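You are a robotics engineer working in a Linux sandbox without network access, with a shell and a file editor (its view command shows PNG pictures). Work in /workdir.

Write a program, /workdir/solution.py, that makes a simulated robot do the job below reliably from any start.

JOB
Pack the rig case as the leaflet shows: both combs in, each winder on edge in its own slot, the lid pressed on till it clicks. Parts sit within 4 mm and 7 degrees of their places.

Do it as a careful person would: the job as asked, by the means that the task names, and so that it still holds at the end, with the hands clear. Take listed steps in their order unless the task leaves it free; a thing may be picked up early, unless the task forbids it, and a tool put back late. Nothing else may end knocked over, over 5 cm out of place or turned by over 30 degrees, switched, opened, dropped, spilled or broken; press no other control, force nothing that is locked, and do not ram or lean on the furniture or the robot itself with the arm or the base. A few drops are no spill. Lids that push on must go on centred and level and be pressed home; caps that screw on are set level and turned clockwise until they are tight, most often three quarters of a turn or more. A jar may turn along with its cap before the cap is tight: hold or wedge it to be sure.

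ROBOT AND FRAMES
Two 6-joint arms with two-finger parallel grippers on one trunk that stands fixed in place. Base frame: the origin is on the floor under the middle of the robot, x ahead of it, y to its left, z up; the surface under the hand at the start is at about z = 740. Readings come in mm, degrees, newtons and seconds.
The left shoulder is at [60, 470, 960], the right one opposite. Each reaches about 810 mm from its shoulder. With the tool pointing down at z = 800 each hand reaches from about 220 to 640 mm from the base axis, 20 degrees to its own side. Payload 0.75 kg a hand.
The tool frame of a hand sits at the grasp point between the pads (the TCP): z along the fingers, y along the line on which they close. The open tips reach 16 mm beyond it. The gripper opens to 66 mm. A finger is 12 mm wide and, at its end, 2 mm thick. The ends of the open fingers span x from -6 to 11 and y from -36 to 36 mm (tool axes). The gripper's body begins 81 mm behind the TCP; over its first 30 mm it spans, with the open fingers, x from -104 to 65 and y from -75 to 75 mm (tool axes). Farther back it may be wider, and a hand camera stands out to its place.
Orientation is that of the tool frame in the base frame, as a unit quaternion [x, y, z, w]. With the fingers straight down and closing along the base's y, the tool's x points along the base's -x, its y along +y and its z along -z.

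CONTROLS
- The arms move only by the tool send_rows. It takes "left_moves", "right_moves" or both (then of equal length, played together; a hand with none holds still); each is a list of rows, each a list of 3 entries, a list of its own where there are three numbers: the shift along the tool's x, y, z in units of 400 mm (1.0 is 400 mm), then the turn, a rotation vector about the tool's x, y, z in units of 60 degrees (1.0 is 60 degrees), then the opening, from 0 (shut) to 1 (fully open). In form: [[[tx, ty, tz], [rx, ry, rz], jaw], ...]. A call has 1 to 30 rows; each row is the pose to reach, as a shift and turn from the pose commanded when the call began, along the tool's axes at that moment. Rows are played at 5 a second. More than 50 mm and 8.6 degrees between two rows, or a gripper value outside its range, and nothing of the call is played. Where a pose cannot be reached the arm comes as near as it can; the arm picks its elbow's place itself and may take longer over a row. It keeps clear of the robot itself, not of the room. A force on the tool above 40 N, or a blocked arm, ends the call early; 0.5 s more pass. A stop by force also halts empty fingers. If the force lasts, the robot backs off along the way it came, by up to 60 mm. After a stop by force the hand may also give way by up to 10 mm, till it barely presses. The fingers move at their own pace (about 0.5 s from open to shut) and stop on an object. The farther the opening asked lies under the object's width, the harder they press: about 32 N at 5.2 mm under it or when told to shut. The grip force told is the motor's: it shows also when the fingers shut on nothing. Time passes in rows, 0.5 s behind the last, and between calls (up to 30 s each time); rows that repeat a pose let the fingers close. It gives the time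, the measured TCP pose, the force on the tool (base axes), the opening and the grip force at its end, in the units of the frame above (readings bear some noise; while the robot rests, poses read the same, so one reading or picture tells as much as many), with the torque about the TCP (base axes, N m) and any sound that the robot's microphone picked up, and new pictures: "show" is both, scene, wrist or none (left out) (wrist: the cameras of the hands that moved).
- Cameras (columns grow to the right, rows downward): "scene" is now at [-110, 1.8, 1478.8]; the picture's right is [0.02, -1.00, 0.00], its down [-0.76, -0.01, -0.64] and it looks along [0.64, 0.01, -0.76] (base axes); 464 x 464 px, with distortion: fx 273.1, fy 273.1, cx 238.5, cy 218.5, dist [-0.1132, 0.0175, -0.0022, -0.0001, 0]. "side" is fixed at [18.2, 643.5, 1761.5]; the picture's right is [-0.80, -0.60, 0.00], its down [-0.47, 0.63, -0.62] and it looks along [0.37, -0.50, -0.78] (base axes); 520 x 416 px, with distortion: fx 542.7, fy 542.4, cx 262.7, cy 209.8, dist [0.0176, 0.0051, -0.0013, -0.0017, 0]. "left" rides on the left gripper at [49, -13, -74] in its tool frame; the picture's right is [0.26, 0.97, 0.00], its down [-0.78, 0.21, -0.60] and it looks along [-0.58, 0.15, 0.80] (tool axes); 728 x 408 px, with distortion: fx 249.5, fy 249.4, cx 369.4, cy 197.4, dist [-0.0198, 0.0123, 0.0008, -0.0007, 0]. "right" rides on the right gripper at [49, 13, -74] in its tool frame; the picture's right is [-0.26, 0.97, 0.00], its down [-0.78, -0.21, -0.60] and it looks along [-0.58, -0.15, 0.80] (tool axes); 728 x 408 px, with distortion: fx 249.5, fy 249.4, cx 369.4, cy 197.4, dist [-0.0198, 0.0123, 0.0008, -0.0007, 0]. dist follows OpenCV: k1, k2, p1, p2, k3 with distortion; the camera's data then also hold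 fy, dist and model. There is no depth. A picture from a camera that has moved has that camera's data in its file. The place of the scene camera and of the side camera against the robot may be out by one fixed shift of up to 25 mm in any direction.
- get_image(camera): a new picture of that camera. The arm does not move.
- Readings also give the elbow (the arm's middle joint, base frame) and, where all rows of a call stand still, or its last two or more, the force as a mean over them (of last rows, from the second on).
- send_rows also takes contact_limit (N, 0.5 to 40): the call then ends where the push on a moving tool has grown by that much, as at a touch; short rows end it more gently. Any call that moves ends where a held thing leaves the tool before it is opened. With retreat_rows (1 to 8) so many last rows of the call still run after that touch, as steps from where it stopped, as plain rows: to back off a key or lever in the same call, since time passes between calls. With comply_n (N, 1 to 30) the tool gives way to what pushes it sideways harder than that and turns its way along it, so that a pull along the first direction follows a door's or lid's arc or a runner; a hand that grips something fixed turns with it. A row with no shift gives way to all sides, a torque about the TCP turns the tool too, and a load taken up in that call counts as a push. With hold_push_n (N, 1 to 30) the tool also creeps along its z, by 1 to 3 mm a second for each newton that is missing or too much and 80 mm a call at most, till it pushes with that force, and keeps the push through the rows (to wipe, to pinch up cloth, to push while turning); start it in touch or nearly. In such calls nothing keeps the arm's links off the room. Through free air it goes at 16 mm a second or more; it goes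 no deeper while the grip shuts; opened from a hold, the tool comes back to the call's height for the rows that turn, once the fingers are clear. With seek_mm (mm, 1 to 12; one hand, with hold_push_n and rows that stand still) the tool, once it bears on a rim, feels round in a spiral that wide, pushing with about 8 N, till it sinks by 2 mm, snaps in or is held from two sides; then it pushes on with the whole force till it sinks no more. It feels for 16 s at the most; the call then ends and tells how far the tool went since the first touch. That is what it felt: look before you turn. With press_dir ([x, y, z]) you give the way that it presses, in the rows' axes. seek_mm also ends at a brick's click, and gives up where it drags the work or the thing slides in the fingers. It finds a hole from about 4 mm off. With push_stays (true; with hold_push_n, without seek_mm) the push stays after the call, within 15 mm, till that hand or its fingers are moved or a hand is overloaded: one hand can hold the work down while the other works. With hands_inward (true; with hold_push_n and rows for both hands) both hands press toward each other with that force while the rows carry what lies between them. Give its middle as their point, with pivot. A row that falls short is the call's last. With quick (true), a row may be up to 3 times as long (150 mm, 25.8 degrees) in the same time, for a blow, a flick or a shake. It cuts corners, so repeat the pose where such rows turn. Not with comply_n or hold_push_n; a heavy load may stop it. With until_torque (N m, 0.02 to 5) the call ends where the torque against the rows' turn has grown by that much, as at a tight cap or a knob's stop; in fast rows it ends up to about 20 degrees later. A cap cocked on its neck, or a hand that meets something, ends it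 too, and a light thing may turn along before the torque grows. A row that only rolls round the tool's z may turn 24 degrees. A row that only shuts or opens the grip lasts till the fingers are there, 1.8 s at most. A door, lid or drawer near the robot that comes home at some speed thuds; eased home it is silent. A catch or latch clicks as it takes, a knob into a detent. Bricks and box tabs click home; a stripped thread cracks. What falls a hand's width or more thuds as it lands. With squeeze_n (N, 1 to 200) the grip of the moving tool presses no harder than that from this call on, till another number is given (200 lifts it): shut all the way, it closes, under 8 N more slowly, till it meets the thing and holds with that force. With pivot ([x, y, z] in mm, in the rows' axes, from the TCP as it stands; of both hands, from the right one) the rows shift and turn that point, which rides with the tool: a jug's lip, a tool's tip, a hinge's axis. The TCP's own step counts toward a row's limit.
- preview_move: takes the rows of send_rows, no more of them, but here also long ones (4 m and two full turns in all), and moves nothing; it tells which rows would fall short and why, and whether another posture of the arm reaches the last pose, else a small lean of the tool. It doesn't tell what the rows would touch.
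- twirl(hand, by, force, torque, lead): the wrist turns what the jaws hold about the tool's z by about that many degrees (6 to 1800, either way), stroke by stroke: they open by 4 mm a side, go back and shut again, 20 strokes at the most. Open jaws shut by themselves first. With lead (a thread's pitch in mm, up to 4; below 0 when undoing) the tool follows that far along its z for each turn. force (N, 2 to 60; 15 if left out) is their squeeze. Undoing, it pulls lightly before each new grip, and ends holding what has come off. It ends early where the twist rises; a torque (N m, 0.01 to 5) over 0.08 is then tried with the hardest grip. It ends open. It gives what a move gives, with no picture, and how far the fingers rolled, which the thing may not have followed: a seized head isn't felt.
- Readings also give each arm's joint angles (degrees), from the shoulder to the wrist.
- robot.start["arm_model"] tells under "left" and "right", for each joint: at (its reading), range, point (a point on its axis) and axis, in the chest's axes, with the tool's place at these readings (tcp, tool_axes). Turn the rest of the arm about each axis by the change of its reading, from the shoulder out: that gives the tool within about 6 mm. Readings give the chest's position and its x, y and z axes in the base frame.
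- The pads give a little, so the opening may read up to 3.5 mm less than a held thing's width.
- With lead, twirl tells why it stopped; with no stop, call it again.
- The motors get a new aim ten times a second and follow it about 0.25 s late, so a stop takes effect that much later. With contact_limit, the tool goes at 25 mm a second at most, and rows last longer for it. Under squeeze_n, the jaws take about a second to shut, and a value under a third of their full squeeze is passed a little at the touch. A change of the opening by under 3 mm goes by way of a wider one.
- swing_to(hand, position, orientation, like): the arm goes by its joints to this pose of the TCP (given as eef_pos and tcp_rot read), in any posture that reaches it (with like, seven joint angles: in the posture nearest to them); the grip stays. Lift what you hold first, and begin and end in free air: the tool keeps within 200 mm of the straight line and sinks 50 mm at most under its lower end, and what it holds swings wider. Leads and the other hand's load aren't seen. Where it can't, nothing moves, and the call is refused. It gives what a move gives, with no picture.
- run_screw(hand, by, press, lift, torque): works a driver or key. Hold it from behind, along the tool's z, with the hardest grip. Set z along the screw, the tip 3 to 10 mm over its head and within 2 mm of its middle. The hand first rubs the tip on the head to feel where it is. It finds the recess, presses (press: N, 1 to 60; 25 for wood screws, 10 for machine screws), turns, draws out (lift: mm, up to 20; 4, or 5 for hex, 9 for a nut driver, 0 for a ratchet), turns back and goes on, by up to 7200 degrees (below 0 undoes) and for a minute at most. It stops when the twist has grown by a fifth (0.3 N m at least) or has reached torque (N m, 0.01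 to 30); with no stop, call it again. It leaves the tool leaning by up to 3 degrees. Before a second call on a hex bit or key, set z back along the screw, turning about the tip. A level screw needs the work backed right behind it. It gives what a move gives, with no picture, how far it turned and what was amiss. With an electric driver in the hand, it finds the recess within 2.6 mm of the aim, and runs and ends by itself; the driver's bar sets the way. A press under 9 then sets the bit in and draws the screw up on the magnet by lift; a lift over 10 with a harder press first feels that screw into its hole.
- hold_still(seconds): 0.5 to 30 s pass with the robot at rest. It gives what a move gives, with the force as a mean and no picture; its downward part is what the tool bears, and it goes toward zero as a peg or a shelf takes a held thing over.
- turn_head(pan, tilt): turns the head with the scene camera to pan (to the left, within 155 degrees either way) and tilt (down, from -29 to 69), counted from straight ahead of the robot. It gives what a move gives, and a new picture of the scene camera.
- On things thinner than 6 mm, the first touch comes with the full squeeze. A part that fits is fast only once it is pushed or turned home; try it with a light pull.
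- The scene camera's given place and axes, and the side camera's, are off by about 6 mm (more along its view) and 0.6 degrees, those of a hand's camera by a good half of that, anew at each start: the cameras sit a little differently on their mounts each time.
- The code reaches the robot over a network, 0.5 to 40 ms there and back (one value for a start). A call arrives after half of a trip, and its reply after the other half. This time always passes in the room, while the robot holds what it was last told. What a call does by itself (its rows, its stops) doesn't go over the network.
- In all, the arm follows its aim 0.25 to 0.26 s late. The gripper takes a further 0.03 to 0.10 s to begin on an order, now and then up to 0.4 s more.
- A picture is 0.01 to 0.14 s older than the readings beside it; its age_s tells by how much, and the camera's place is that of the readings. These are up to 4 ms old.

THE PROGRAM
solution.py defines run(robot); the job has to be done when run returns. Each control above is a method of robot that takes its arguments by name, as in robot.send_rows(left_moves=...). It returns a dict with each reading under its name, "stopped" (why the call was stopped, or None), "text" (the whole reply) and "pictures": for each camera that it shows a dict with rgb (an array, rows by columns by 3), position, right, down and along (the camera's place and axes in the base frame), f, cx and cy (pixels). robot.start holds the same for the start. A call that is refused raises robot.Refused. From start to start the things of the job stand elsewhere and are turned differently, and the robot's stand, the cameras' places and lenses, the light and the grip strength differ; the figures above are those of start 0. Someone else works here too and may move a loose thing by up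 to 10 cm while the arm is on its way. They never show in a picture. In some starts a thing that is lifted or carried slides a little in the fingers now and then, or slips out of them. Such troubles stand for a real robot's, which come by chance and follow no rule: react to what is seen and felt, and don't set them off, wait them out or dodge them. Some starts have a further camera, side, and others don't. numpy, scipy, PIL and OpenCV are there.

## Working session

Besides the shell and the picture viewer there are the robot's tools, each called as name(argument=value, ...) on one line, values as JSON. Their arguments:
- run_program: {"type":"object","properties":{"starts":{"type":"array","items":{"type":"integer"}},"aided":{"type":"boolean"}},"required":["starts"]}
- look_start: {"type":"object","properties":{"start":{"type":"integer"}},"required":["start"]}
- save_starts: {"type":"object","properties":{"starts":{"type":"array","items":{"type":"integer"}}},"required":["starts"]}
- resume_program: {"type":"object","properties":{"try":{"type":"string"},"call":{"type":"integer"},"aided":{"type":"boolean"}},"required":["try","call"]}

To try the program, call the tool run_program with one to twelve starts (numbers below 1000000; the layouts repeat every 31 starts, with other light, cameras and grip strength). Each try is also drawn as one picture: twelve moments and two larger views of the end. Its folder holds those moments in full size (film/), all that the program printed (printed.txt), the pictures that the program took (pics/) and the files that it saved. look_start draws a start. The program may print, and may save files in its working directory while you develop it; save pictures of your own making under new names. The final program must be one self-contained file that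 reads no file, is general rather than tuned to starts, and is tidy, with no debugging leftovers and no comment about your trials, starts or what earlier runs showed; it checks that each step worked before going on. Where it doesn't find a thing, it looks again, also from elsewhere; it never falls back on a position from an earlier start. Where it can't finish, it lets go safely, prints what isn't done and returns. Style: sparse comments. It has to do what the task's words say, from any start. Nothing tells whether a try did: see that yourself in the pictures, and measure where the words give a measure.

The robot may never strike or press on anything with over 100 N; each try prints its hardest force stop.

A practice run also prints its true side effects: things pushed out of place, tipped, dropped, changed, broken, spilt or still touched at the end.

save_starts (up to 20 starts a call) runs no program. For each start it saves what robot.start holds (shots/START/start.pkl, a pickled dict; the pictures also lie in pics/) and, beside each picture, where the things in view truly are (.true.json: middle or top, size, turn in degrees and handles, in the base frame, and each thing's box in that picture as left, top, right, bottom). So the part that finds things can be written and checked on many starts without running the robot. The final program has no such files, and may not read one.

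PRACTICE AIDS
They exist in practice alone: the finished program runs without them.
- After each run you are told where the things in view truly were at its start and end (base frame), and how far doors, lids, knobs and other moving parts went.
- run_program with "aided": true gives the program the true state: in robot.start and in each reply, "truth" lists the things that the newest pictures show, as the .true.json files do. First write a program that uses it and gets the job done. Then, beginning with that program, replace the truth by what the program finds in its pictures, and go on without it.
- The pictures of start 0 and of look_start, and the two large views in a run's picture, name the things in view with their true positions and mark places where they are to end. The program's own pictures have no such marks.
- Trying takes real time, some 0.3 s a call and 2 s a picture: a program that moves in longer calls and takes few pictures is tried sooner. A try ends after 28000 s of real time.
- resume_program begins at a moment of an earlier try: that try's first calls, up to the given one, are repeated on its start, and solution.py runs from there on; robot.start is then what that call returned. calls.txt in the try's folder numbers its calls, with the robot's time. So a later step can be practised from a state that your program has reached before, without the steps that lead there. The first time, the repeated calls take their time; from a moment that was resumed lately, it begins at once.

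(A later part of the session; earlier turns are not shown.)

```bash
cd /workdir && ls && wc -l src/*.py && cat lg.sh && ./lg.sh 015_start6 0 1000 200 | head -300
```

```text
G.json
__pycache__
aid.py
bun.py
bun2.py
desc.py
dev.py
ds
dsl.py
ed.py
exp.py
fing.py
fitlid.py
fr.py
fr2.py
goodbad.py
held.py
kerr.pkl
kerr.py
kerr2.py
lag.pkl
lagdata.py
lagfit.py
leaf.pkl
lg.sh
mk.sh
mkds.py
mkds2.py
mkfol.py
mklid.py
moved.py
pic.py
pics
plantest.py
probe_lib.py
pt.sh
rec.py
replay.py
runs
see.py
shots
snap.py
solution.py
src
src_old
start0
tab.py
tab.txt
tb.py
tch.py
tconf.py
tconf2.py
tf.py
tfol.py
tfol2.py
tg.py
tl.py
tl2.py
tleaf.py
tlid.py
tmap.py
tprev.py
v
  170 src/a_geom.py
  352 src/b_vision.py
   52 src/c_fingers.py
  151 src/d_kit.py
  186 src/e_arm.py
  223 src/f_cell.py
  275 src/g_find.py
  169 src/h_plan.py
  196 src/i_pack.py
  103 src/j_run.py
 1877 total
#!/bin/bash
# lg.sh run from to
awk -F'[[ ]' -v a=$2 -v b=$3 '($2>=a&&$2<=b)' runs/$1/log.txt | grep -v "follow case" | sed 's/ winder//; s/moved \[[^]]*\]//; s/corr \[[^]]*\]//; s/ [0-9]*s\]/]/; s/  */ /g' | cut -c1-${4:-170}
[5] look left mount 0.95 n 691 share 0.79 w 66.0
[7] look left mount 0.95 n 549 share 0.72 w 66.0
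[9] look left mount 0.95 n 504 share 0.78 w 66.0
[11] look left mount 0.95 n 553 share 0.72 w 66.0
[13] look left mount 0.97 n 608 share 0.78 w 66.0
[16] look right mount 0.90 n 569 share 0.88 w 66.0
[18] look right mount 1.00 n 800 share 0.83 w 66.0
[20] look right mount 1.00 n 483 share 0.88 w 66.0
[22] look right mount 1.00 n 285 share 0.99 w 66.0
[24] look right mount 1.00 n 501 share 0.84 w 66.0
[26] look right n 307 share 0.84 w 66.0
[26] leaflet {'long': ['red', 'yellow', 'blue', 'orange', 'green'], 'short': ['blue', 'green', 'orange', 'red', 'yellow']}
[26] identify lid 0.68
[26] identify comb 0.80
[26] identify comb 0.79
[26] identify long red 0.57
[26] identify long orange 0.72
[26] identify long yellow 0.88
[26] identify long green 0.83
[26] identify long blue 0.83
[26] identify short red 0.77
[26] identify short orange 0.80
[26] identify short yellow 0.84
[26] identify short green 0.73
[26] identify short blue 0.81
[26] PLAN comb at [-143.3 144.2 8.4] right home cost 1.2 face 0 pad [-13. 0. 1.5] pitch 16.0 skew [0. 0. 0.] goal [0. 45.6 12.5] lean 0.0
[29] look right n 339 share 0.86 w 66.0
[29] follow comb True 205 0.86 est-true [-0.1 0.1 0.2] yaw -0.2 tilt 0.2/0
[33] look right n 188 share 0.88 w 46.0
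[33] follow comb True 294 0.88 est-true [-0. 0.1 0.3] yaw -0.2 tilt 0.1/0
[35] grasp off [0.4 -0.1 0.1 -0.2 0.1 -0.2]
[38] look right n 189 share 0.89 w 29.1
[38] follow comb True 268 0.84 est-true [0.4 0.5 0.1] yaw -0.3 tilt 0.3/0
[38] held [-0. -0. -0.]
[41] look right n 401 share 0.79 w 29.1
[41] follow comb True 302 0.9 est-true [-0.3 -0. 0.4] yaw -0.2 tilt 0.4/0
[42] aligned off [0.5 -0.3 34.8 0.3 -0.3 -0.1]
[43] look right n 381 share 0.82 w 29.1
[43] follow comb True 306 0.91 est-true [-0. 0.1 -0. ] yaw -0.2 tilt 0.5/0
[43] p 0.0 f 4.0 w 0 off [-0. 0.8 34.5 0.4 -0.3 -0.2]
[44] p 0.0 f 4.0 w 0 off [-0.7 0.7 30.8 0.4 -0.2 -0. ]
[45] p 0.0 f 3.9 w 0 off [-1.4 -0.8 25.1 -0.1 0.1 0. ]
[46] p 0.6 f 3.2 w 0 off [-0.7 -0.9 22.2 -0. -0. 0. ]
[47] p 0.0 f 3.6 w 0 off [-0.7 -2.3 19.6 -0.3 0.1 -0. ]
[48] p 0.0 f 2.3 w 0 off [0.3 -0.3 15.7 -0.4 0.3 -0.1]
[49] p 0.1 f 2.5 w 0 off [0.3 0.2 12.4 -0.4 0.5 -0.1]
[50] p 0.3 f 3.5 w 0 off [0.3 0.9 9.1 -0.5 0.5 -0.1]
[51] p 0.1 f 1.6 w 0 off [-0.3 1.3 3.9 -0.2 0.3 0.1]
[52] p 1.3 f 4.4 w 0 off [-0.3 1.1 0.7 -0.2 0.4 0. ]
[55] look right n 463 share 0.82 w 66.0
[55] follow comb True 265 0.95 est-true [-0.4 -0.3 0.5] yaw -0.1 tilt 0.2/0
[55] released off [0.6 0.1 0. 0.2 -0. -0.1]
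[55] PLAN comb at [-155.1 -75.7 8.5] right home cost 1.2 face 0 pad [-13. 0. 1.5] pitch 16.0 skew [0. 0. 0.] goal [-0. -70.2 12.6] lean 0.03
[58] look right n 245 share 0.85 w 66.0
[58] follow comb True 221 0.93 est-true [0. 0.8 0.6] yaw 0.0 tilt 0.1/0
[62] look right n 48 share 0.86 w 46.0
[62] follow comb True 326 0.96 est-true [-0.2 0.8 -0.1] yaw 0.1 tilt 0.1/0
[64] grasp off [1. 0.3 1.3 0.3 -0.7 -0.6]
[67] look right n 55 share 0.85 w 29.4
[67] follow comb True 268 0.84 est-true [0.8 0.2 1.2] yaw 0.4 tilt 0.3/0
[67] held [0. 0. -0.]
[70] look right n 337 share 0.79 w 29.4
[70] follow comb True 307 0.9 est-true [-1. -1.6 0.5] yaw -0.6 tilt 0.1/0
[71] aligned off [-0.9 1. 33.7 0. 0. 0. ]
[72] look right n 310 share 0.75 w 29.4
[72] follow comb True 309 0.9 est-true [-0.7 -0.7 0.2] yaw -0.1 tilt 0.2/0
[72] p 0.0 f 3.6 w 0 off [-0.5 1.2 33.6 0.2 0. 0.1]
[73] p 1.2 f 2.1 w 0 off [0.4 0.5 31.3 0.6 -0.3 0.2]
[74] p 0.7 f 3.2 w 0 off [-0.3 -0.4 27.5 0.4 -0. 0.3]
[75] p 0.9 f 4.2 w 0 off [0.3 -0.2 24.3 0.3 -0.1 0.4]
[77] p 0.0 f 3.6 w 0 off [0.3 0.3 21.9 0.3 -0.2 -0.2]
[78] p 0.4 f 2.8 w 0 off [0.5 0.5 18.8 0.3 -0.2 -0.2]
[79] p 1.4 f 2.9 w 0 off [-0.3 0.9 16.4 0.6 -0.5 -0.1]
[80] p 0.8 f 3.6 w 0 off [-0.5 -0.3 14.5 0.7 -0.5 -0.2]
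[81] p 1.8 f 4.0 w 0 off [-0.8 -0.2 12.1 0.8 -0.5 -0.1]
[82] p 1.8 f 4.9 w 0 off [-0.5 -0.4 10.9 0.8 -0.5 -0.1]
[83] p 0.9 f 4.1 w 0 off [-0.7 -0.6 6.8 0.7 -0.4 0.1]
[84] p 1.2 f 4.7 w 0 off [-0.8 -0.5 2.2 0.7 -0.4 0.1]
[85] p 1.9 f 6.3 w 0 off [-0.7 -0.6 0.4 0.8 -0.4 0. ]
[88] look right n 480 share 0.82 w 66.0
[88] follow comb True 264 0.94 est-true [-0.5 -1.4 1. ] yaw -0.1 tilt 0.4/0
[88] released off [-0.5 -0.1 0.5 0.4 -0.2 -0. ]
[88] PLAN long green at [-79.1 312.1 15.7] left aside cost 5.85 face 0 pad [0. 0. 8.] pitch 16.0 skew [0. 0. 0.] goal [-130. 150. 15.] lean 0.0
[91] look left n 396 share 0.96 w 66.0
[91] follow long green True 120 0.99 est-true [-0. 0.2 0.1] yaw -0.1 tilt 0.5/0
[95] look left n 303 share 0.89 w 25.2
[95] follow long green True 192 0.91 est-true [-0.1 0.2 -0.2] yaw -0.1 tilt 0.8/0
[96] grasp off [1. 0.3 -0.5 0.5 -0.1 -0. ]
[99] look left n 397 share 0.95 w 9.1
[99] follow long green True 137 0.99 est-true [-0.6 -0.3 0.1] yaw -0.3 tilt 1.3/2
[99] held [-1. -0. 0.]
[101] look left n 439 share 0.8 w 9.1
[102] aligned off [-0.9 0.9 12.4 0.2 0.1 0. ]
[103] look left n 337 share 0.84 w 9.1
[103] p 0.0 f 3.3 w 0 off [-1. 1.3 10.8 0.3 0.2 0.1]
[104] p 1.1 f 3.5 w 0 off [-0.6 0.8 8.4 0.2 0.1 0.2]
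[105] p 1.1 f 3.5 w 0 off [-0.9 0.9 5.1 0.3 0.2 0.2]
[106] p 1.1 f 4.2 w 0 off [-1.1 0.7 1.7 0.2 0.2 0.1]
[107] p 1.7 f 6.0 w 0 off [-0.9 0.7 0.3 0.2 0.2 0.1]
[110] look left n 548 share 0.81 w 66.0
[110] follow long green True 158 0.99 est-true [0.1 -0.4 0. ] yaw -0.0 tilt 0.5/0
[110] released off [-0.9 0.6 0. 0.5 -0.1 -0. ]
[110] PLAN long green at [-130.9 150.6 15. ] right home cost 0.26 face 0 pad [0. 0. 8.] pitch 32.0 skew [0. 0. 0.] goal [52.5 44.9 22. ] lean 0.05
[114] look right n 571 share 0.95 w 66.0
[114] follow long green True 114 0.95 est-true [0.2 -0.2 0. ] yaw 0.2 tilt 0.6/0
[114] missing short green 41 0
[118] look left n 720 share 0.92 w 66.0
[118] identify short green 0.54
[121] look right n 646 share 0.86 w 66.0
[121] identify short green 0.65
[121] PLAN long green at [-130.8 150.8 15. ] right home cost 0.26 face 0 pad [0. 0. 8.] pitch 32.0 skew [0. 0. 0.] goal [52.5 44.9 22. ] lean 0.05
[123] look right n 567 share 0.94 w 66.0
[123] follow long green True 117 0.97 est-true [0.3 -0.1 -0. ] yaw 0.2 tilt 0.9/0
[127] look right n 314 share 0.93 w 25.2
[127] follow long green True 163 0.96 est-true [0.3 -0.2 -0. ] yaw 0.1 tilt 1.1/0
[129] grasp off [-0.8 -0.5 -0. 0.5 -0.8 -0.2]
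[132] look right n 416 share 0.91 w 9.1
[132] follow long green True 119 0.82 est-true [-0.3 0.2 0.4] yaw 0.4 tilt 0.3/0
[132] held [-0. 0. 0.]
[134] look right n 450 share 0.94 w 9.1
[134] follow long green True 119 0.83 est-true [0.4 -0.4 -0.5] yaw 0.1 tilt 0.5/0
[135] aligned off [-2. -1.2 27.8 -0.7 0.5 0.1]
[136] look right n 410 share 0.93 w 9.1
[136] follow long green True 125 0.87 est-true [-0.2 -0.6 -0.5] yaw -0.1 tilt 1.1/1
[136] p 0.0 f 3.6 w 0 off [-2.1 -1.6 26.5 -1. 0.5 0.1]
[137] p 1.0 f 1.9 w 0 off [0.4 0.2 24. -0.9 0.4 0.1]
[138] p 0.0 f 2.9 w 0 off [-0. -0.3 19.3 -1. 0.7 0.1]
[139] p 0.4 f 3.2 w 0 off [0.5 0.1 16.3 -1. 0.7 0.1]
[140] p 0.6 f 3.2 w 0 off [1. 0.3 13. -1. 0.8 0. ]
[141] p 1.3 f 2.6 w 0 off [1.6 0.7 10.3 -0.8 0.5 0. ]
[142] p 0.0 f 1.7 w 0 off [-0.1 -0.7 3.6 -1. 0.5 0. ]
[143] p 3.2 f 2.9 w 0 off [0.7 -0.1 2.7 -0.9 0.2 -0.1]
[144] p 2.5 f 3.2 w 0 off [0.6 0.5 -0.7 -0.7 0.2 -0.1]
[147] look right n 543 share 0.93 w 65.8
[147] follow long green True 119 0.9 est-true [0.6 -0.5 0.3] yaw -0.3 tilt 0.3/0
[147] released off [1.1 1.6 0.3 -0.3 0.3 -0.2]
[147] PLAN long orange at [58.9 312.4 14.7] left aside cost 5.89 face 0 pad [0. 0. 8.] pitch 16.0 skew [0. 0. 0.] goal [-130. 150. 15.] lean 0.0
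[150] look left n 479 share 0.95 w 66.0
[150] follow long orange True 117 0.99 est-true [-0. 0.5 0. ] yaw 0.0 tilt 0.9/0
[154] look left n 301 share 0.96 w 25.2
[154] follow long orange True 192 0.87 est-true [-0.1 0.6 -0.4] yaw -0.1 tilt 0.6/0
[155] grasp off [0.1 0. -1. 0.7 -0.7 0.2]
[158] look left n 386 share 0.97 w 9.1
[158] follow long orange True 132 0.96 est-true [0.3 -0.2 0.2] yaw -0.3 tilt 0.8/1
[158] held [-1. -1. 0.]
[160] look left n 474 share 0.81 w 9.1
[161] aligned off [-1.2 0.3 12.9 0.3 0.2 -0.1]
[162] look left n 368 share 0.82 w 9.1
[162] p 0.0 f 3.8 w 0 off [-1.3 0.3 12.7 0.3 0.2 -0. ]
[163] p 0.1 f 4.8 w 0 off [-1.5 0.2 9.3 0.3 0.2 -0.2]
[164] p 0.0 f 3.8 w 0 off [-1.5 0.3 4.8 0.4 0.3 -0.1]
[165] p 0.4 f 3.9 w 0 off [-1.9 0.2 1.7 0.3 0.3 -0.2]
[166] p 0.7 f 3.4 w 0 off [0.2 -0.3 -0.1 0.4 0.4 -0.2]
[169] look left n 566 share 0.82 w 65.8
[169] follow long orange True 128 0.95 est-true [-0.4 -0.2 0.1] yaw 0.2 tilt 1.0/0
[169] released off [0.6 -0.2 0.1 0.6 0.8 0.2]
[169] PLAN long orange at [-129.4 149.8 15.1] right home cost 0.03 face 0 pad [0. 0. 8.] pitch 24.0 skew [0. 0. 0.] goal [26.9 45.1 22. ] lean 0.06
[172] look right n 569 share 0.95 w 65.8
[172] follow long orange True 117 0.97 est-true [-0.3 0.2 0.2] yaw 0.1 tilt 1.1/0
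[176] look right n 323 share 0.96 w 24.7
[176] follow long orange True 148 0.91 est-true [-0.4 -0. -0.4] yaw 0.2 tilt 0.6/0
[177] grasp off [0.4 -0.4 0.1 0.1 -0.8 -0.3]
[180] look right n 424 share 0.94 w 9.1
[180] follow long orange True 114 0.8 est-true [-0.3 0.2 -0.8] yaw 0.5 tilt 1.5/0
[180] held [-0. 0. -0.]
[182] look right n 431 share 0.96 w 9.1
[182] follow long orange True 115 0.82 est-true [0.1 -0.6 -0.6] yaw -0.2 tilt 0.2/1
[183] aligned off [0.6 -0.3 31.8 -0.1 -0.2 -0. ]
[184] look right n 406 share 0.92 w 9.1
[184] follow long orange True 120 0.87 est-true [0.3 -0.5 -0.7] yaw -0.3 tilt 0.2/1
[184] p 0.0 f 3.3 w 0 off [0.4 -0.1 31.4 -0.1 -0.1 -0. ]
[185] p 0.3 f 3.2 w 0 off [0.5 0.2 28.2 -0. -0.1 -0.1]
[186] p 0.8 f 3.3 w 0 off [-0.5 1. 25.2 -0. -0.2 -0. ]
[187] p 0.0 f 3.7 w 0 off [-1.4 0. 20.8 -0.1 0.1 0.4]
[188] p 0.0 f 3.5 w 0 off [-0.4 0.1 19.1 0. -0.2 0.4]
[189] p 0.0 f 4.6 w 0 off [-0.4 -0.2 15.3 -0. -0.2 0.4]
[190] p 0.0 f 4.6 w 0 off [-0.7 -0.6 11.4 -0.1 -0. 0.4]
[191] p 0.0 f 3.5 w 0 off [-1.2 -0.9 4.2 -0.2 0.2 0.3]
[192] p 1.9 f 3.5 w 0 off [-0.2 -0.2 1.4 0. -0.1 0.2]
[193] p 1.9 f 4.6 w 0 off [-0.4 0. -0.2 -0. -0.1 0.3]
[196] look right n 490 share 0.9 w 65.8
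[196] follow long orange True 132 0.99 est-true [-0.3 -0.4 0.5] yaw -0.0 tilt 0.4/0
[196] released off [-0.1 0.4 0.5 -0.2 0.4 0.1]
[196] PLAN long blue at [-125.2 312.3 15.4] left home cost 2.86 face 0 pad [12. 0. 8.] pitch 40.0 skew [0. 0. 0.] goal [0.7 45.7 21.9] lean 2.04
[199] look left n 453 share 0.94 w 65.8
[199] follow long blue True 113 0.99 est-true [-0. 0.5 0.3] yaw 0.1 tilt 0.1/0
[203] look left n 338 share 0.9 w 25.0
[203] follow long blue True 202 0.87 est-true [0. 0.6 -0.1] yaw 0.1 tilt 0.6/0
[205] grasp off [-0.9 -0.8 1.3 -0.6 -0.8 -0.2]
[208] look left n 428 share 0.93 w 9.1
[208] follow long blue True 136 0.99 est-true [-0.3 0.6 -0.6] yaw 0.3 tilt 0.4/0
[208] held [-0. 1. 0.]
[210] look left n 494 share 0.96 w 9.1
[210] follow long blue True 118 0.96 est-true [-0.4 0.3 -0.3] yaw 0.4 tilt 2.1/2
[211] aligned off [-0.2 0.5 31.7 0.1 -0.3 -0.2]
[212] look left n 428 share 0.91 w 9.1
[212] follow long blue True 119 0.95 est-true [-0.1 0.4 -1.1] yaw -0.2 tilt 2.2/2
[212] p 0.0 f 4.2 w 0 off [-0.4 0.5 31. 0.2 -0.2 -0.2]
[213] p 0.7 f 3.7 w 0 off [-0.4 0.1 28.2 0.1 -0.2 -0.2]
[214] p 1.1 f 4.4 w 0 off [-0.7 -0.5 25.2 -0.1 -0.1 -0.2]
[215] p 1.2 f 4.1 w 0 off [-1.2 -0.7 22. -0.1 -0.1 -0.3]
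[216] p 1.0 f 3.9 w 0 off [-0.1 1.3 18.5 -0.1 0. -0.4]
[217] p 0.0 f 3.8 w 0 off [-1.2 1.1 14.6 0.1 0.1 -0.4]
[218] p 0.0 f 3.3 w 0 off [-0.1 0.1 13.2 0.1 0.2 -0.2]
[219] p 0.9 f 3.5 w 0 off [0. -0.5 10.5 0.1 0.2 -0.2]
[220] p 0.2 f 3.8 w 0 off [0.2 -0.5 5. 0.2 0.3 -0.3]
[221] p 0.0 f 4.3 w 0 off [0.3 0.3 -0.3 0.3 0.5 -0.3]
[224] look left n 539 share 0.91 w 65.8
[224] follow long blue True 124 0.98 est-true [0.6 0.7 0.3] yaw 0.1 tilt 1.7/0
[224] released off [-0. 1. 0.4 -0.4 0.4 -0.6]
[224] PLAN long yellow at [12.9 312.4 14.9] left home cost 0.86 face 0 pad [12. 0. 8.] pitch 32.0 skew [0. 0. 0.] goal [-25.4 45.9 21.9] lean 0.06
[226] look left n 546 share 0.96 w 65.8
[226] follow long yellow True 113 0.97 est-true [0.1 0.5 0.2] yaw 0.1 tilt 0.3/0
[230] look left n 476 share 0.89 w 24.7
[230] follow long yellow True 151 1.0 est-true [-0.1 0.5 -0.2] yaw 0.1 tilt 0.2/0
[231] grasp off [0.5 0.7 -0.2 0. -0.3 0.2]
[234] look left n 495 share 0.98 w 9.1
[234] follow long yellow True 98 0.98 est-true [0.1 -0.1 -0.1] yaw -0.0 tilt 0.8/1
[234] held [-0. -1. 0.]
[236] look left n 442 share 0.96 w 9.1
[236] follow long yellow True 131 0.96 est-true [0.2 0. 0.3] yaw 0.3 tilt 0.7/1
[237] aligned off [-0.3 -1.6 32.2 -0.4 -0.1 0.2]
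[238] look left n 447 share 0.94 w 9.1
[238] follow comb False 11 0.58 est-true [0.1 -0.5 0.7] yaw -0.1 tilt 0.1/0
[238] follow long yellow True 98 0.97 est-true [0.4 0.1 0.1] yaw 0.1 tilt 0.3/1
[238] p 0.0 f 1.4 w 0 off [-0.1 -1.9 32.2 -0.3 -0.1 0.3]
[239] p 0.0 f 1.7 w 0 off [0.4 0.9 27.4 -0.2 -0. 0.2]
[240] p 2.7 f 3.3 w 0 off [0.1 -0.1 26.6 -0.3 -0.2 0.2]
[241] p 1.5 f 2.9 w 0 off [-0.4 -0.5 22.3 -0.2 -0.1 0.3]
[242] p 0.0 f 3.4 w 0 off [-0.3 -0.5 17.5 -0.1 0. 0.3]
[243] p 1.4 f 3.6 w 0 off [0. -0.3 15.4 -0.2 -0. 0.1]
[244] p 0.0 f 2.1 w 0 off [-0.7 1.2 8.6 -0.2 -0.1 0. ]
[245] p 1.6 f 3.4 w 0 off [0.5 -0.1 5.2 -0.3 -0.1 0.1]
[246] p 2.0 f 3.6 w 0 off [0.2 -0.3 0.8 -0.3 0. 0. ]
[249] look left n 558 share 0.91 w 66.0
[249] follow long yellow True 121 0.98 est-true [0.1 -0.3 0.3] yaw -0.0 tilt 0.3/0
[249] released off [0.5 -0.2 0.4 -0.3 0.3 0. ]
[249] PLAN long red at [-29.6 312.1 15.4] left home cost 0.25 face 0 pad [0. 0. 8.] pitch 32.0 skew [0. 0. 0.] goal [-51.4 46.1 21.8] lean 0.05
[252] look left n 616 share 0.9 w 66.0
[252] follow long red True 160 0.94 est-true [2.8 0.2 0.3] yaw 0.2 tilt 10.6/0
[256] look left n 520 share 0.95 w 25.2
[256] follow long red True 237 0.92 est-true [2.5 0.1 0. ] yaw 0.1 tilt 9.8/0
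[257] grasp off [-0.5 0.2 -0.4 0.4 0.7 -0.1]
[260] look left n 555 share 0.92 w 9.1
[260] follow long red True 139 0.96 est-true [-0.1 0.2 0.3] yaw 0.6 tilt 8.8/8
[260] held [1. -0. 0.]
[263] look left n 479 share 0.95 w 9.1
[263] follow comb False 19 0.5 est-true [0.1 -0.5 0.7] yaw -0.1 tilt 0.1/0
[263] follow long red True 112 0.97 est-true [-0.2 0.1 -0.2] yaw -0.3 tilt 0.6/1
[264] aligned off [-0.5 1.1 29.4 0.5 0.1 -0.2]
[265] look left n 383 share 0.94 w 9.1
[265] follow comb False 0 0.0 est-true [0.1 -0.5 0.7] yaw -0.1 tilt 0.1/0
[265] follow long red True 128 0.96 est-true [-0.2 0.5 -0.2] yaw -0.3 tilt 0.8/1
[265] p 0.0 f 4.3 w 0 off [-0.7 1. 28.9 0.7 -0.1 -0.4]
[266] p 1.1 f 4.0 w 0 off [-0.4 0.5 26.5 0.6 -0.2 -0.4]
[267] p 0.7 f 3.4 w 0 off [-0.8 0.8 22.7 0.7 -0.1 -0.4]
[268] p 0.3 f 4.3 w 0 off [-0.8 0.7 18.9 0.7 -0. -0.4]
[269] p 0.4 f 3.2 w 0 off [-0.8 0.3 17.6 0.6 -0.1 -0.4]
[270] p 0.0 f 3.7 w 0 off [-0.9 0.4 15.6 0.7 -0.1 -0.5]
[271] p 0.3 f 3.5 w 0 off [-0.9 0.5 14.4 0.6 -0.1 -0.5]
[272] p 0.1 f 3.6 w 0 off [-0.9 0.4 12.7 0.7 -0.1 -0.5]
[273] p 2.0 f 4.5 w 0 off [-0.5 0.1 11.2 0.4 -0.3 -0.6]
[274] p 0.0 f 4.2 w 0 off [-1.2 0.5 3.8 0.7 -0.1 -0.6]
[275] p 0.4 f 5.0 w 0 off [-1.5 0.5 -0.1 0.7 -0.1 -0.6]
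[278] look left n 503 share 0.87 w 65.8
[278] follow long red True 120 0.97 est-true [0.3 -0.1 0.3] yaw -0.4 tilt 0.6/0
[278] released off [-1.3 -0.2 0.5 0.5 0.3 -0.2]
[278] PLAN short yellow at [172.2 332. -1.3] left pass cost 16.66 face 1 pad [-12. 0. 3.8] pitch 40.0 skew [0. 0. -24.] goal [-130.6 97.8 85. ] lean 45.0
[281] look left n 341 share 0.9 w 65.8
[281] follow short yellow True 70 0.73 est-true [-0.2 0.7 0.3] yaw -0.3 tilt 85.9/95
[285] look left n 210 share 0.9 w 53.8
[285] follow short yellow True 122 0.87 est-true [-0.2 0.5 0. ] yaw -0.0 tilt 84.6/95
[286] grasp off [0.2 0.1 -0.7 1.6 0.3 0.3]
[289] look left n 91 share 0.94 w 29.4
[289] follow short yellow True 13 0.11 est-true [0.3 0.1 -0.5] yaw -0.6 tilt 89.3/90
[289] held [-1. -2. -2.]
[292] look left n 333 share 0.95 w 29.1
[292] follow short yellow True 104 0.97 est-true [0.7 -1.1 -0.4] yaw -1.6 tilt 45.2/134
[292] PLAN short yellow at [-130.3 97.9 84.6] right home cost 2.03 face 0 pad [24. -0. 8.] pitch 8.0 skew [0. 0. 0.] goal [52.1 -69.5 22.3] lean 0.08
[294] look right n 589 share 0.97 w 38.7
[294] follow short yellow True 33 0.8 est-true [0. 0.8 0.5] yaw 0.4 tilt 45.1/134
[298] look right n 511 share 0.98 w 24.7
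[298] follow short yellow True 51 0.84 est-true [-0.1 0.5 0. ] yaw 0.1 tilt 45.2/134
[299] grasp off [1.1 -0.8 -0.4 0.2 0.9 -1.2]
[304] look right n 495 share 0.97 w 9.1
[304] follow short yellow True 61 0.87 est-true [-0.7 0.7 1. ] yaw 0.1 tilt 45.3/134
[304] held [-0. 1. 0.]
[306] look right n 306 share 0.9 w 9.1
[306] follow short yellow True 66 0.79 est-true [0.7 0.2 -0.1] yaw -0.0 tilt 0.3/180
[307] aligned off [-0.7 1.6 29.3 0.2 0.3 0.1]
[308] look right n 267 share 0.85 w 9.1
[308] follow comb False 14 0.7 est-true [1. 0.7 0.4] yaw 0.0 tilt 0.1/0
[308] follow short yellow True 68 0.76 est-true [0.1 0.3 0.3] yaw 0.1 tilt 0.2/180
[308] p 0.0 f 3.5 w 0 off [-0.6 1.4 29.1 0.2 0.1 -0.1]
[309] p 0.7 f 4.2 w 0 off [0.3 1. 26.3 0.4 -0.1 0.2]
[310] p 1.6 f 4.1 w 0 off [0.6 -0.1 23.8 0.3 -0.1 0.2]
[311] p 0.0 f 2.8 w 0 off [-0.6 -0.9 18.9 0.2 0.2 0.2]
[312] p 0.0 f 4.3 w 0 off [-0.5 -0.5 16.7 0.3 0. 0.1]
[313] p 0.0 f 2.5 w 0 off [-1.1 -0.9 14.7 0.2 0.2 0.1]
[314] p 1.2 f 2.9 w 0 off [-0.1 -0.7 14.4 0.3 -0. 0.1]
```

```bash
cd /workdir && ./lg.sh 015_start6 315 2000 170 | grep -v " look " | grep -v "] p " | head -150
```

```text
[321] follow short yellow True 75 0.96 est-true [0.4 -0.6 0.8] yaw -0.0 tilt 0.2/180
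[321] released off [-0.7 -0.1 0.5 -0.2 0.1 0.1]
[321] PLAN short red at [-163.2 320.1 15.6] left aside cost 5.71 face 0 pad [0. 0. 8.] pitch 16.0 skew [0. 0. 0.] goal [-145. 180. 15.] lean 0.0
[324] follow short red True 68 0.84 est-true [-0. 0.4 0.2] yaw 0.2 tilt 0.5/0
[328] follow short red True 122 0.77 est-true [-0.2 0.6 -0. ] yaw -0.1 tilt 0.8/0
[329] grasp off [0.8 -0.7 0. -0.3 0.1 -0.2]
[332] follow short red True 76 0.96 est-true [-0.1 0.5 0. ] yaw -0.6 tilt 0.9/1
[332] held [-0. 0. -0.]
[335] aligned off [-0.3 -0.8 14.8 -0.2 -0.1 0.1]
[343] follow short red True 71 0.85 est-true [0.2 0.1 0.2] yaw -0.0 tilt 1.2/0
[343] released off [-0.8 1.1 0.2 -0.2 -1.2 -0. ]
[343] PLAN short red at [-145.8 181.1 15.2] right home cost 0.22 face 0 pad [0. 0. 8.] pitch 16.0 skew [0. 0. 0.] goal [25.8 -69.2 22.2] lean 0.08
[346] follow short red True 65 0.8 est-true [0.1 0. 0.2] yaw 0.2 tilt 0.7/0
[350] follow short red True 115 0.89 est-true [0. 0.1 -0.2] yaw 0.2 tilt 1.1/0
[351] grasp off [0.4 -0.2 -0.7 -0.3 -0.4 0.3]
[354] follow short red True 86 0.87 est-true [-0.3 -0. -0.1] yaw -0.0 tilt 1.3/1
[354] held [-0. 0. 0.]
[356] follow comb False 0 0.0 est-true [1. 0.7 0.4] yaw 0.0 tilt 0.1/0
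[356] follow short red True 86 0.84 est-true [-0.1 0.4 -0.1] yaw 0.0 tilt 0.5/1
[357] aligned off [0.5 0.4 29.7 -0. -0.1 -0.2]
[358] follow comb False 0 0.0 est-true [1. 0.7 0.4] yaw 0.0 tilt 0.1/0
[358] follow short red True 85 0.83 est-true [-0.3 0.4 -0.4] yaw 0.8 tilt 0.5/2
[369] follow short red True 85 0.97 est-true [0.8 0.6 1.5] yaw 0.6 tilt 1.3/0
[369] released off [-0. 0.8 1.3 -1.3 0.5 -0.6]
[369] PLAN short orange at [-45.4 190.3 14.8] right home cost 1.55 face 0 pad [-12. 0. 8.] pitch 32.0 skew [-5. -0. 0.] goal [-0.4 -68.8 22.1] lean 0.08
[371] follow short orange True 63 0.81 est-true [-0.2 0. 0.3] yaw -0.1 tilt 0.8/0
[375] follow short orange True 120 0.98 est-true [-0.1 0.1 0.1] yaw -0.0 tilt 0.9/0
[376] grasp off [-0.1 -0.2 -0.2 0.2 -0.3 -0.6]
[379] follow short orange True 95 0.95 est-true [0.3 0.3 0. ] yaw 0.2 tilt 4.1/3
[379] held [0. -0. -0.]
[381] follow comb False 18 0.56 est-true [1. 0.7 0.4] yaw 0.0 tilt 0.1/0
[381] follow short orange True 93 0.92 est-true [0.3 0.3 0.2] yaw 0.3 tilt 0.5/1
[382] aligned off [0.1 0.1 27.1 0.1 -0.2 0.1]
[383] follow comb False 0 0.0 est-true [1. 0.7 0.4] yaw 0.0 tilt 0.1/0
[383] follow comb True 120 0.83 est-true [-0.3 0.3 0.5] yaw 0.0 tilt 0.1/0
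[383] follow comb True 119 0.83 est-true [-0.3 0.3 0.5] yaw 0.1 tilt 0.1/0
[383] follow short orange True 94 0.99 est-true [0.7 0.3 -0.3] yaw -0.1 tilt 0.4/0
[393] follow short orange True 80 0.93 est-true [0. -0.2 0.9] yaw 0.3 tilt 0.6/0
[393] released off [0.4 0.6 0.8 -0. 0.7 0.3]
[393] PLAN short green at [71.1 177.2 15.6] left aside cost 6.27 face 0 pad [0. 0. 8.] pitch 24.0 skew [-5. 0. 0.] goal [-130. 180. 15.] lean 0.0
[396] follow short green True 69 0.91 est-true [1.1 -0. 0.4] yaw -0.2 tilt 4.9/0
[400] follow short green True 110 0.97 est-true [0.9 -0.2 -0. ] yaw -0.1 tilt 5.0/0
[402] grasp off [0.3 0.4 -0.4 0.3 0.2 0. ]
[405] follow short green True 94 0.98 est-true [0. 0.3 -0.3] yaw -0.6 tilt 9.9/9
[405] held [-0. -1. 0.]
[408] aligned off [-2.2 0.5 12.3 0.2 0.6 -0.3]
[417] follow short green True 83 1.0 est-true [0.2 0.3 0.3] yaw -0.3 tilt 0.2/0
[417] released off [2.2 -1.7 0.3 -0.2 -0. -0.3]
[417] PLAN short green at [-127.8 178.3 15.3] right home cost 0.03 face 0 pad [0. 0. 8.] pitch 24.0 skew [0. 0. 0.] goal [-26.3 -68.8 22. ] lean 0.08
[420] follow short green True 75 0.94 est-true [0.3 0.7 0.4] yaw -0.1 tilt 0.3/0
[424] follow short green True 130 0.94 est-true [0.3 0.6 0. ] yaw -0.2 tilt 0.6/0
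[425] grasp off [0.3 -0. 0.2 -0.1 -0.6 -0.1]
[428] follow short green True 94 0.87 est-true [0.4 -0.3 0.1] yaw -0.2 tilt 0.2/0
[428] held [-0. -0. -0.]
[430] follow comb False 0 0.0 est-true [1. 0.7 0.4] yaw 0.0 tilt 0.1/0
[430] follow short green True 89 0.84 est-true [0.7 -0. 0.5] yaw 0.1 tilt 0.5/0
[431] aligned off [-0.3 -0.4 26.5 -0.3 0.2 -0.2]
[432] follow comb False 0 0.0 est-true [1. 0.7 0.4] yaw 0.0 tilt 0.1/0
[432] follow comb True 76 0.75 est-true [-0.3 0.5 0.5] yaw 0.2 tilt 0.1/0
[432] follow comb True 69 0.73 est-true [-0.3 0.5 0.4] yaw 0.2 tilt 0.1/0
[432] follow short green True 91 0.86 est-true [0.4 0.9 -0.7] yaw 0.2 tilt 1.0/0
[444] follow short green True 80 0.96 est-true [0.4 0.4 0.9] yaw -0.0 tilt 1.2/0
[444] released off [-0.3 1.2 0.9 -1.2 0.2 -0.1]
[444] PLAN short blue at [155.9 253. -7.4] left drag cost 18.29 face 1 pad [12.8 -1.5 11.3] pitch -31.4 skew [0. 0. 0.] goal [175.9 353. -7.5] lean 90.0
[448] follow short blue True 122 0.92 est-true [0.5 -0.2 -0.1] yaw -0.0 tilt 89.0/90
[453] follow short blue True 2 0.02 est-true [1.1 0.5 -1. ] yaw -0.1 tilt 89.8/90
[453] dragged off [1.3 -2.5 -0.4 -0.7 0.1 0.7]
[453] PLAN short blue at [177.1 350.5 -8. ] left pass cost 9.61 face 1 pad [24. -0. 3.6] pitch 32.0 skew [0. -0. 16.] goal [-130.6 97.8 85. ] lean 45.0
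[456] follow short blue True 92 0.96 est-true [1. 1.6 0.4] yaw 0.4 tilt 90.0/90
[460] follow short blue True 134 0.96 est-true [0.9 1.3 0.3] yaw 0.3 tilt 90.3/90
[461] grasp off [0.7 -0.1 0.2 0.2 -0.6 -0.3]
[464] follow short blue True 9 0.07 est-true [0.5 0.7 0.6] yaw 0.4 tilt 89.0/91
[464] held [0. -2. 0.]
[466] follow short blue True 100 0.93 est-true [0.3 0.1 0.5] yaw -0.6 tilt 134.6/45
[466] PLAN short blue at [-131.7 98.1 82.5] right home cost 1.14 face 2 pad [-12. -0. 8.] pitch -0.0 skew [0. 0. 0.] goal [-52.3 -68.8 21.9] lean 0.07
[468] follow short blue True 37 0.77 est-true [0.2 1.1 0.6] yaw -0.3 tilt 134.3/46
[472] follow short blue True 65 0.88 est-true [-0.4 1.1 -0.2] yaw -0.5 tilt 134.3/46
[473] grasp off [0.3 -0.1 0.2 0.2 0.3 -0.5]
[478] follow short blue True 68 0.91 est-true [-0.8 0.1 0.7] yaw -0.3 tilt 134.4/46
[478] held [0. 1. -0.]
[480] follow comb False 9 0.56 est-true [1. 0.7 0.4] yaw 0.0 tilt 0.1/0
[480] follow short blue True 46 0.56 est-true [0.2 -0.5 0. ] yaw 0.4 tilt 179.8/0
[481] aligned off [0.5 0.1 28.1 -0. 0.2 0.2]
[482] follow comb False 12 0.57 est-true [1. 0.7 0.4] yaw 0.0 tilt 0.1/0
[482] follow short blue False 43 0.5 est-true [-0.2 -0.6 -0.3] yaw 0.4 tilt 179.9/0
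[482] follow short blue True 66 0.67 est-true [-1.5 -10.1 8.9] yaw -0.1 tilt 176.5/0
[491] follow comb False 12 0.48 est-true [1. 0.7 0.4] yaw 0.0 tilt 0.1/0
[491] follow comb True 64 0.91 est-true [0.1 -0.1 0.4] yaw 0.1 tilt 0.1/0
[491] follow comb True 64 0.89 est-true [0.1 -0.1 0.4] yaw 0.1 tilt 0.1/0
[491] follow short blue True 55 0.56 est-true [-1.4 -5.8 8.7] yaw -1.2 tilt 176.1/4
[498] follow comb False 17 0.5 est-true [1. 0.7 0.4] yaw 0.0 tilt 0.1/0
[498] follow comb True 44 0.79 est-true [0.3 0.4 0.4] yaw 0.1 tilt 0.1/0
[498] follow comb True 46 0.84 est-true [0.3 0.4 0.4] yaw 0.1 tilt 0.1/0
[498] follow short blue True 77 0.79 est-true [-0.9 -6.5 7.9] yaw -1.2 tilt 177.5/11
[504] follow comb False 13 0.48 est-true [1. -0.3 0.4] yaw 0.0 tilt 0.1/0
[504] follow comb True 64 0.9 est-true [-0.4 -0.4 0.4] yaw 0.2 tilt 0.1/0
[504] follow comb True 64 0.9 est-true [-0.2 -0.3 0.4] yaw 0.2 tilt 0.1/0
[504] follow short blue True 57 0.78 est-true [-1.3 -4.8 7.9] yaw -1.7 tilt 177.5/14
[507] follow comb False 17 0.77 est-true [1. -0.3 0.4] yaw 0.0 tilt 0.1/0
[507] follow short blue True 62 0.61 est-true [-1.3 -3.6 7.7] yaw -1.8 tilt 179.9/12
[508] aligned off [-0.2 0.5 28.4 -0. -0. 0.1]
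[509] follow comb False 18 0.58 est-true [1. -0.3 0.4] yaw 0.0 tilt 0.1/0
[509] follow comb True 54 0.79 est-true [-0. -0.3 0.4] yaw 0.3 tilt 0.1/0
[509] follow comb True 58 0.77 est-true [-0.1 -0.3 0.4] yaw 0.3 tilt 0.1/0
[509] follow short blue True 67 0.67 est-true [-0.9 -4.4 7.2] yaw -1.6 tilt 179.9/12
[520] follow comb False 14 0.4 est-true [-0. -0.3 0.4] yaw 0.0 tilt 0.1/0
[520] follow comb True 39 0.83 est-true [0.5 0.1 -0.6] yaw 0.3 tilt 0.1/0
[520] follow comb True 40 0.85 est-true [0.5 0.1 -0.6] yaw 0.3 tilt 0.1/0
[520] follow short blue True 65 0.77 est-true [-0.8 -3.2 7.7] yaw -1.9 tilt 178.7/14
[527] follow comb False 15 0.42 est-true [-0. -0.3 0.4] yaw 0.0 tilt 0.1/0
[527] follow comb True 50 0.82 est-true [0.3 -0.6 -0.6] yaw 0.4 tilt 0.1/0
[527] follow comb True 49 0.8 est-true [0.2 -0.5 -0.6] yaw 0.4 tilt 0.1/0
[527] follow short blue True 70 0.83 est-true [-1.5 -2.2 7.1] yaw -1.6 tilt 178.3/14
[534] follow comb False 15 0.39 est-true [-0. 0.7 0.4] yaw 0.0 tilt 0.1/0
[534] follow comb True 29 0.78 est-true [0.1 -0.2 0.4] yaw -0.5 tilt 0.1/0
[534] follow comb True 24 0.71 est-true [0.1 -0.3 0.4] yaw -0.5 tilt 0.1/0
[534] follow short blue True 65 0.77 est-true [-1.3 -4.2 7. ] yaw -1.1 tilt 177.6/13
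[535] SAY short blue: does not go in
[539] aligned off [-0.3 -0.1 13.5 -0.3 0.2 0.2]
[545] follow short blue True 75 0.76 est-true [-0.8 -0.6 9.1] yaw -0.5 tilt 179.6/0
[545] released off [0.2 5.4 9.1 -0.3 -0.2 1.5]
[547] follow comb False 0 0.0 est-true [35.1 28.7 -13.6] yaw -0.5 tilt 0.1/11
[551] follow comb False 7 0.1 est-true [35.1 28.7 -13.6] yaw -0.5 tilt 0.1/11
[551] confirm short red 7 0.15
[551] confirm short yellow 8 0.15
[553] follow comb False 7 0.17 est-true [35.1 28.7 -13.6] yaw -0.5 tilt 0.1/11
[553] confirm long red 122 0.92
[553] confirm long orange 77 0.84
[553] confirm long yellow 88 0.90
[553] confirm long green 83 0.95
[553] confirm long blue 89 0.93
[553] confirm short red 9 0.29
[553] confirm short orange 4 0.14
[553] confirm short yellow 10 0.33
[553] confirm short green 6 0.19
[556] follow comb False 4 0.06 est-true [35.1 28.7 -13.6] yaw -0.5 tilt 0.1/11
[556] confirm short red 20 0.21
[556] confirm short orange 25 0.20
[556] confirm short yellow 15 0.19
[558] follow comb False 40 0.49 est-true [-0.4 -0.2 0.4] yaw 0.1 tilt 0.1/0
[558] follow comb False 3 0.03 est-true [35.1 28.7 -13.6] yaw -0.5 tilt 0.1/11
[558] confirm short red 6 0.06
[558] confirm short orange 4 0.04
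[558] confirm short yellow 4 0.03
[561] follow comb False 35 0.31 est-true [35.1 28.7 -13.6] yaw -0.5 tilt 0.1/11
[561] confirm short red 4 0.04
[561] confirm short orange 13 0.12
[561] confirm short green 0 0.00
[561] follow short red False 60 0.6 est-true [33.8 -1.4 -3.5] yaw -4.4 tilt 1.3/16
[564] follow comb False 8 0.07 est-true [35.1 28.7 -13.6] yaw -0.5 tilt 0.1/11
```

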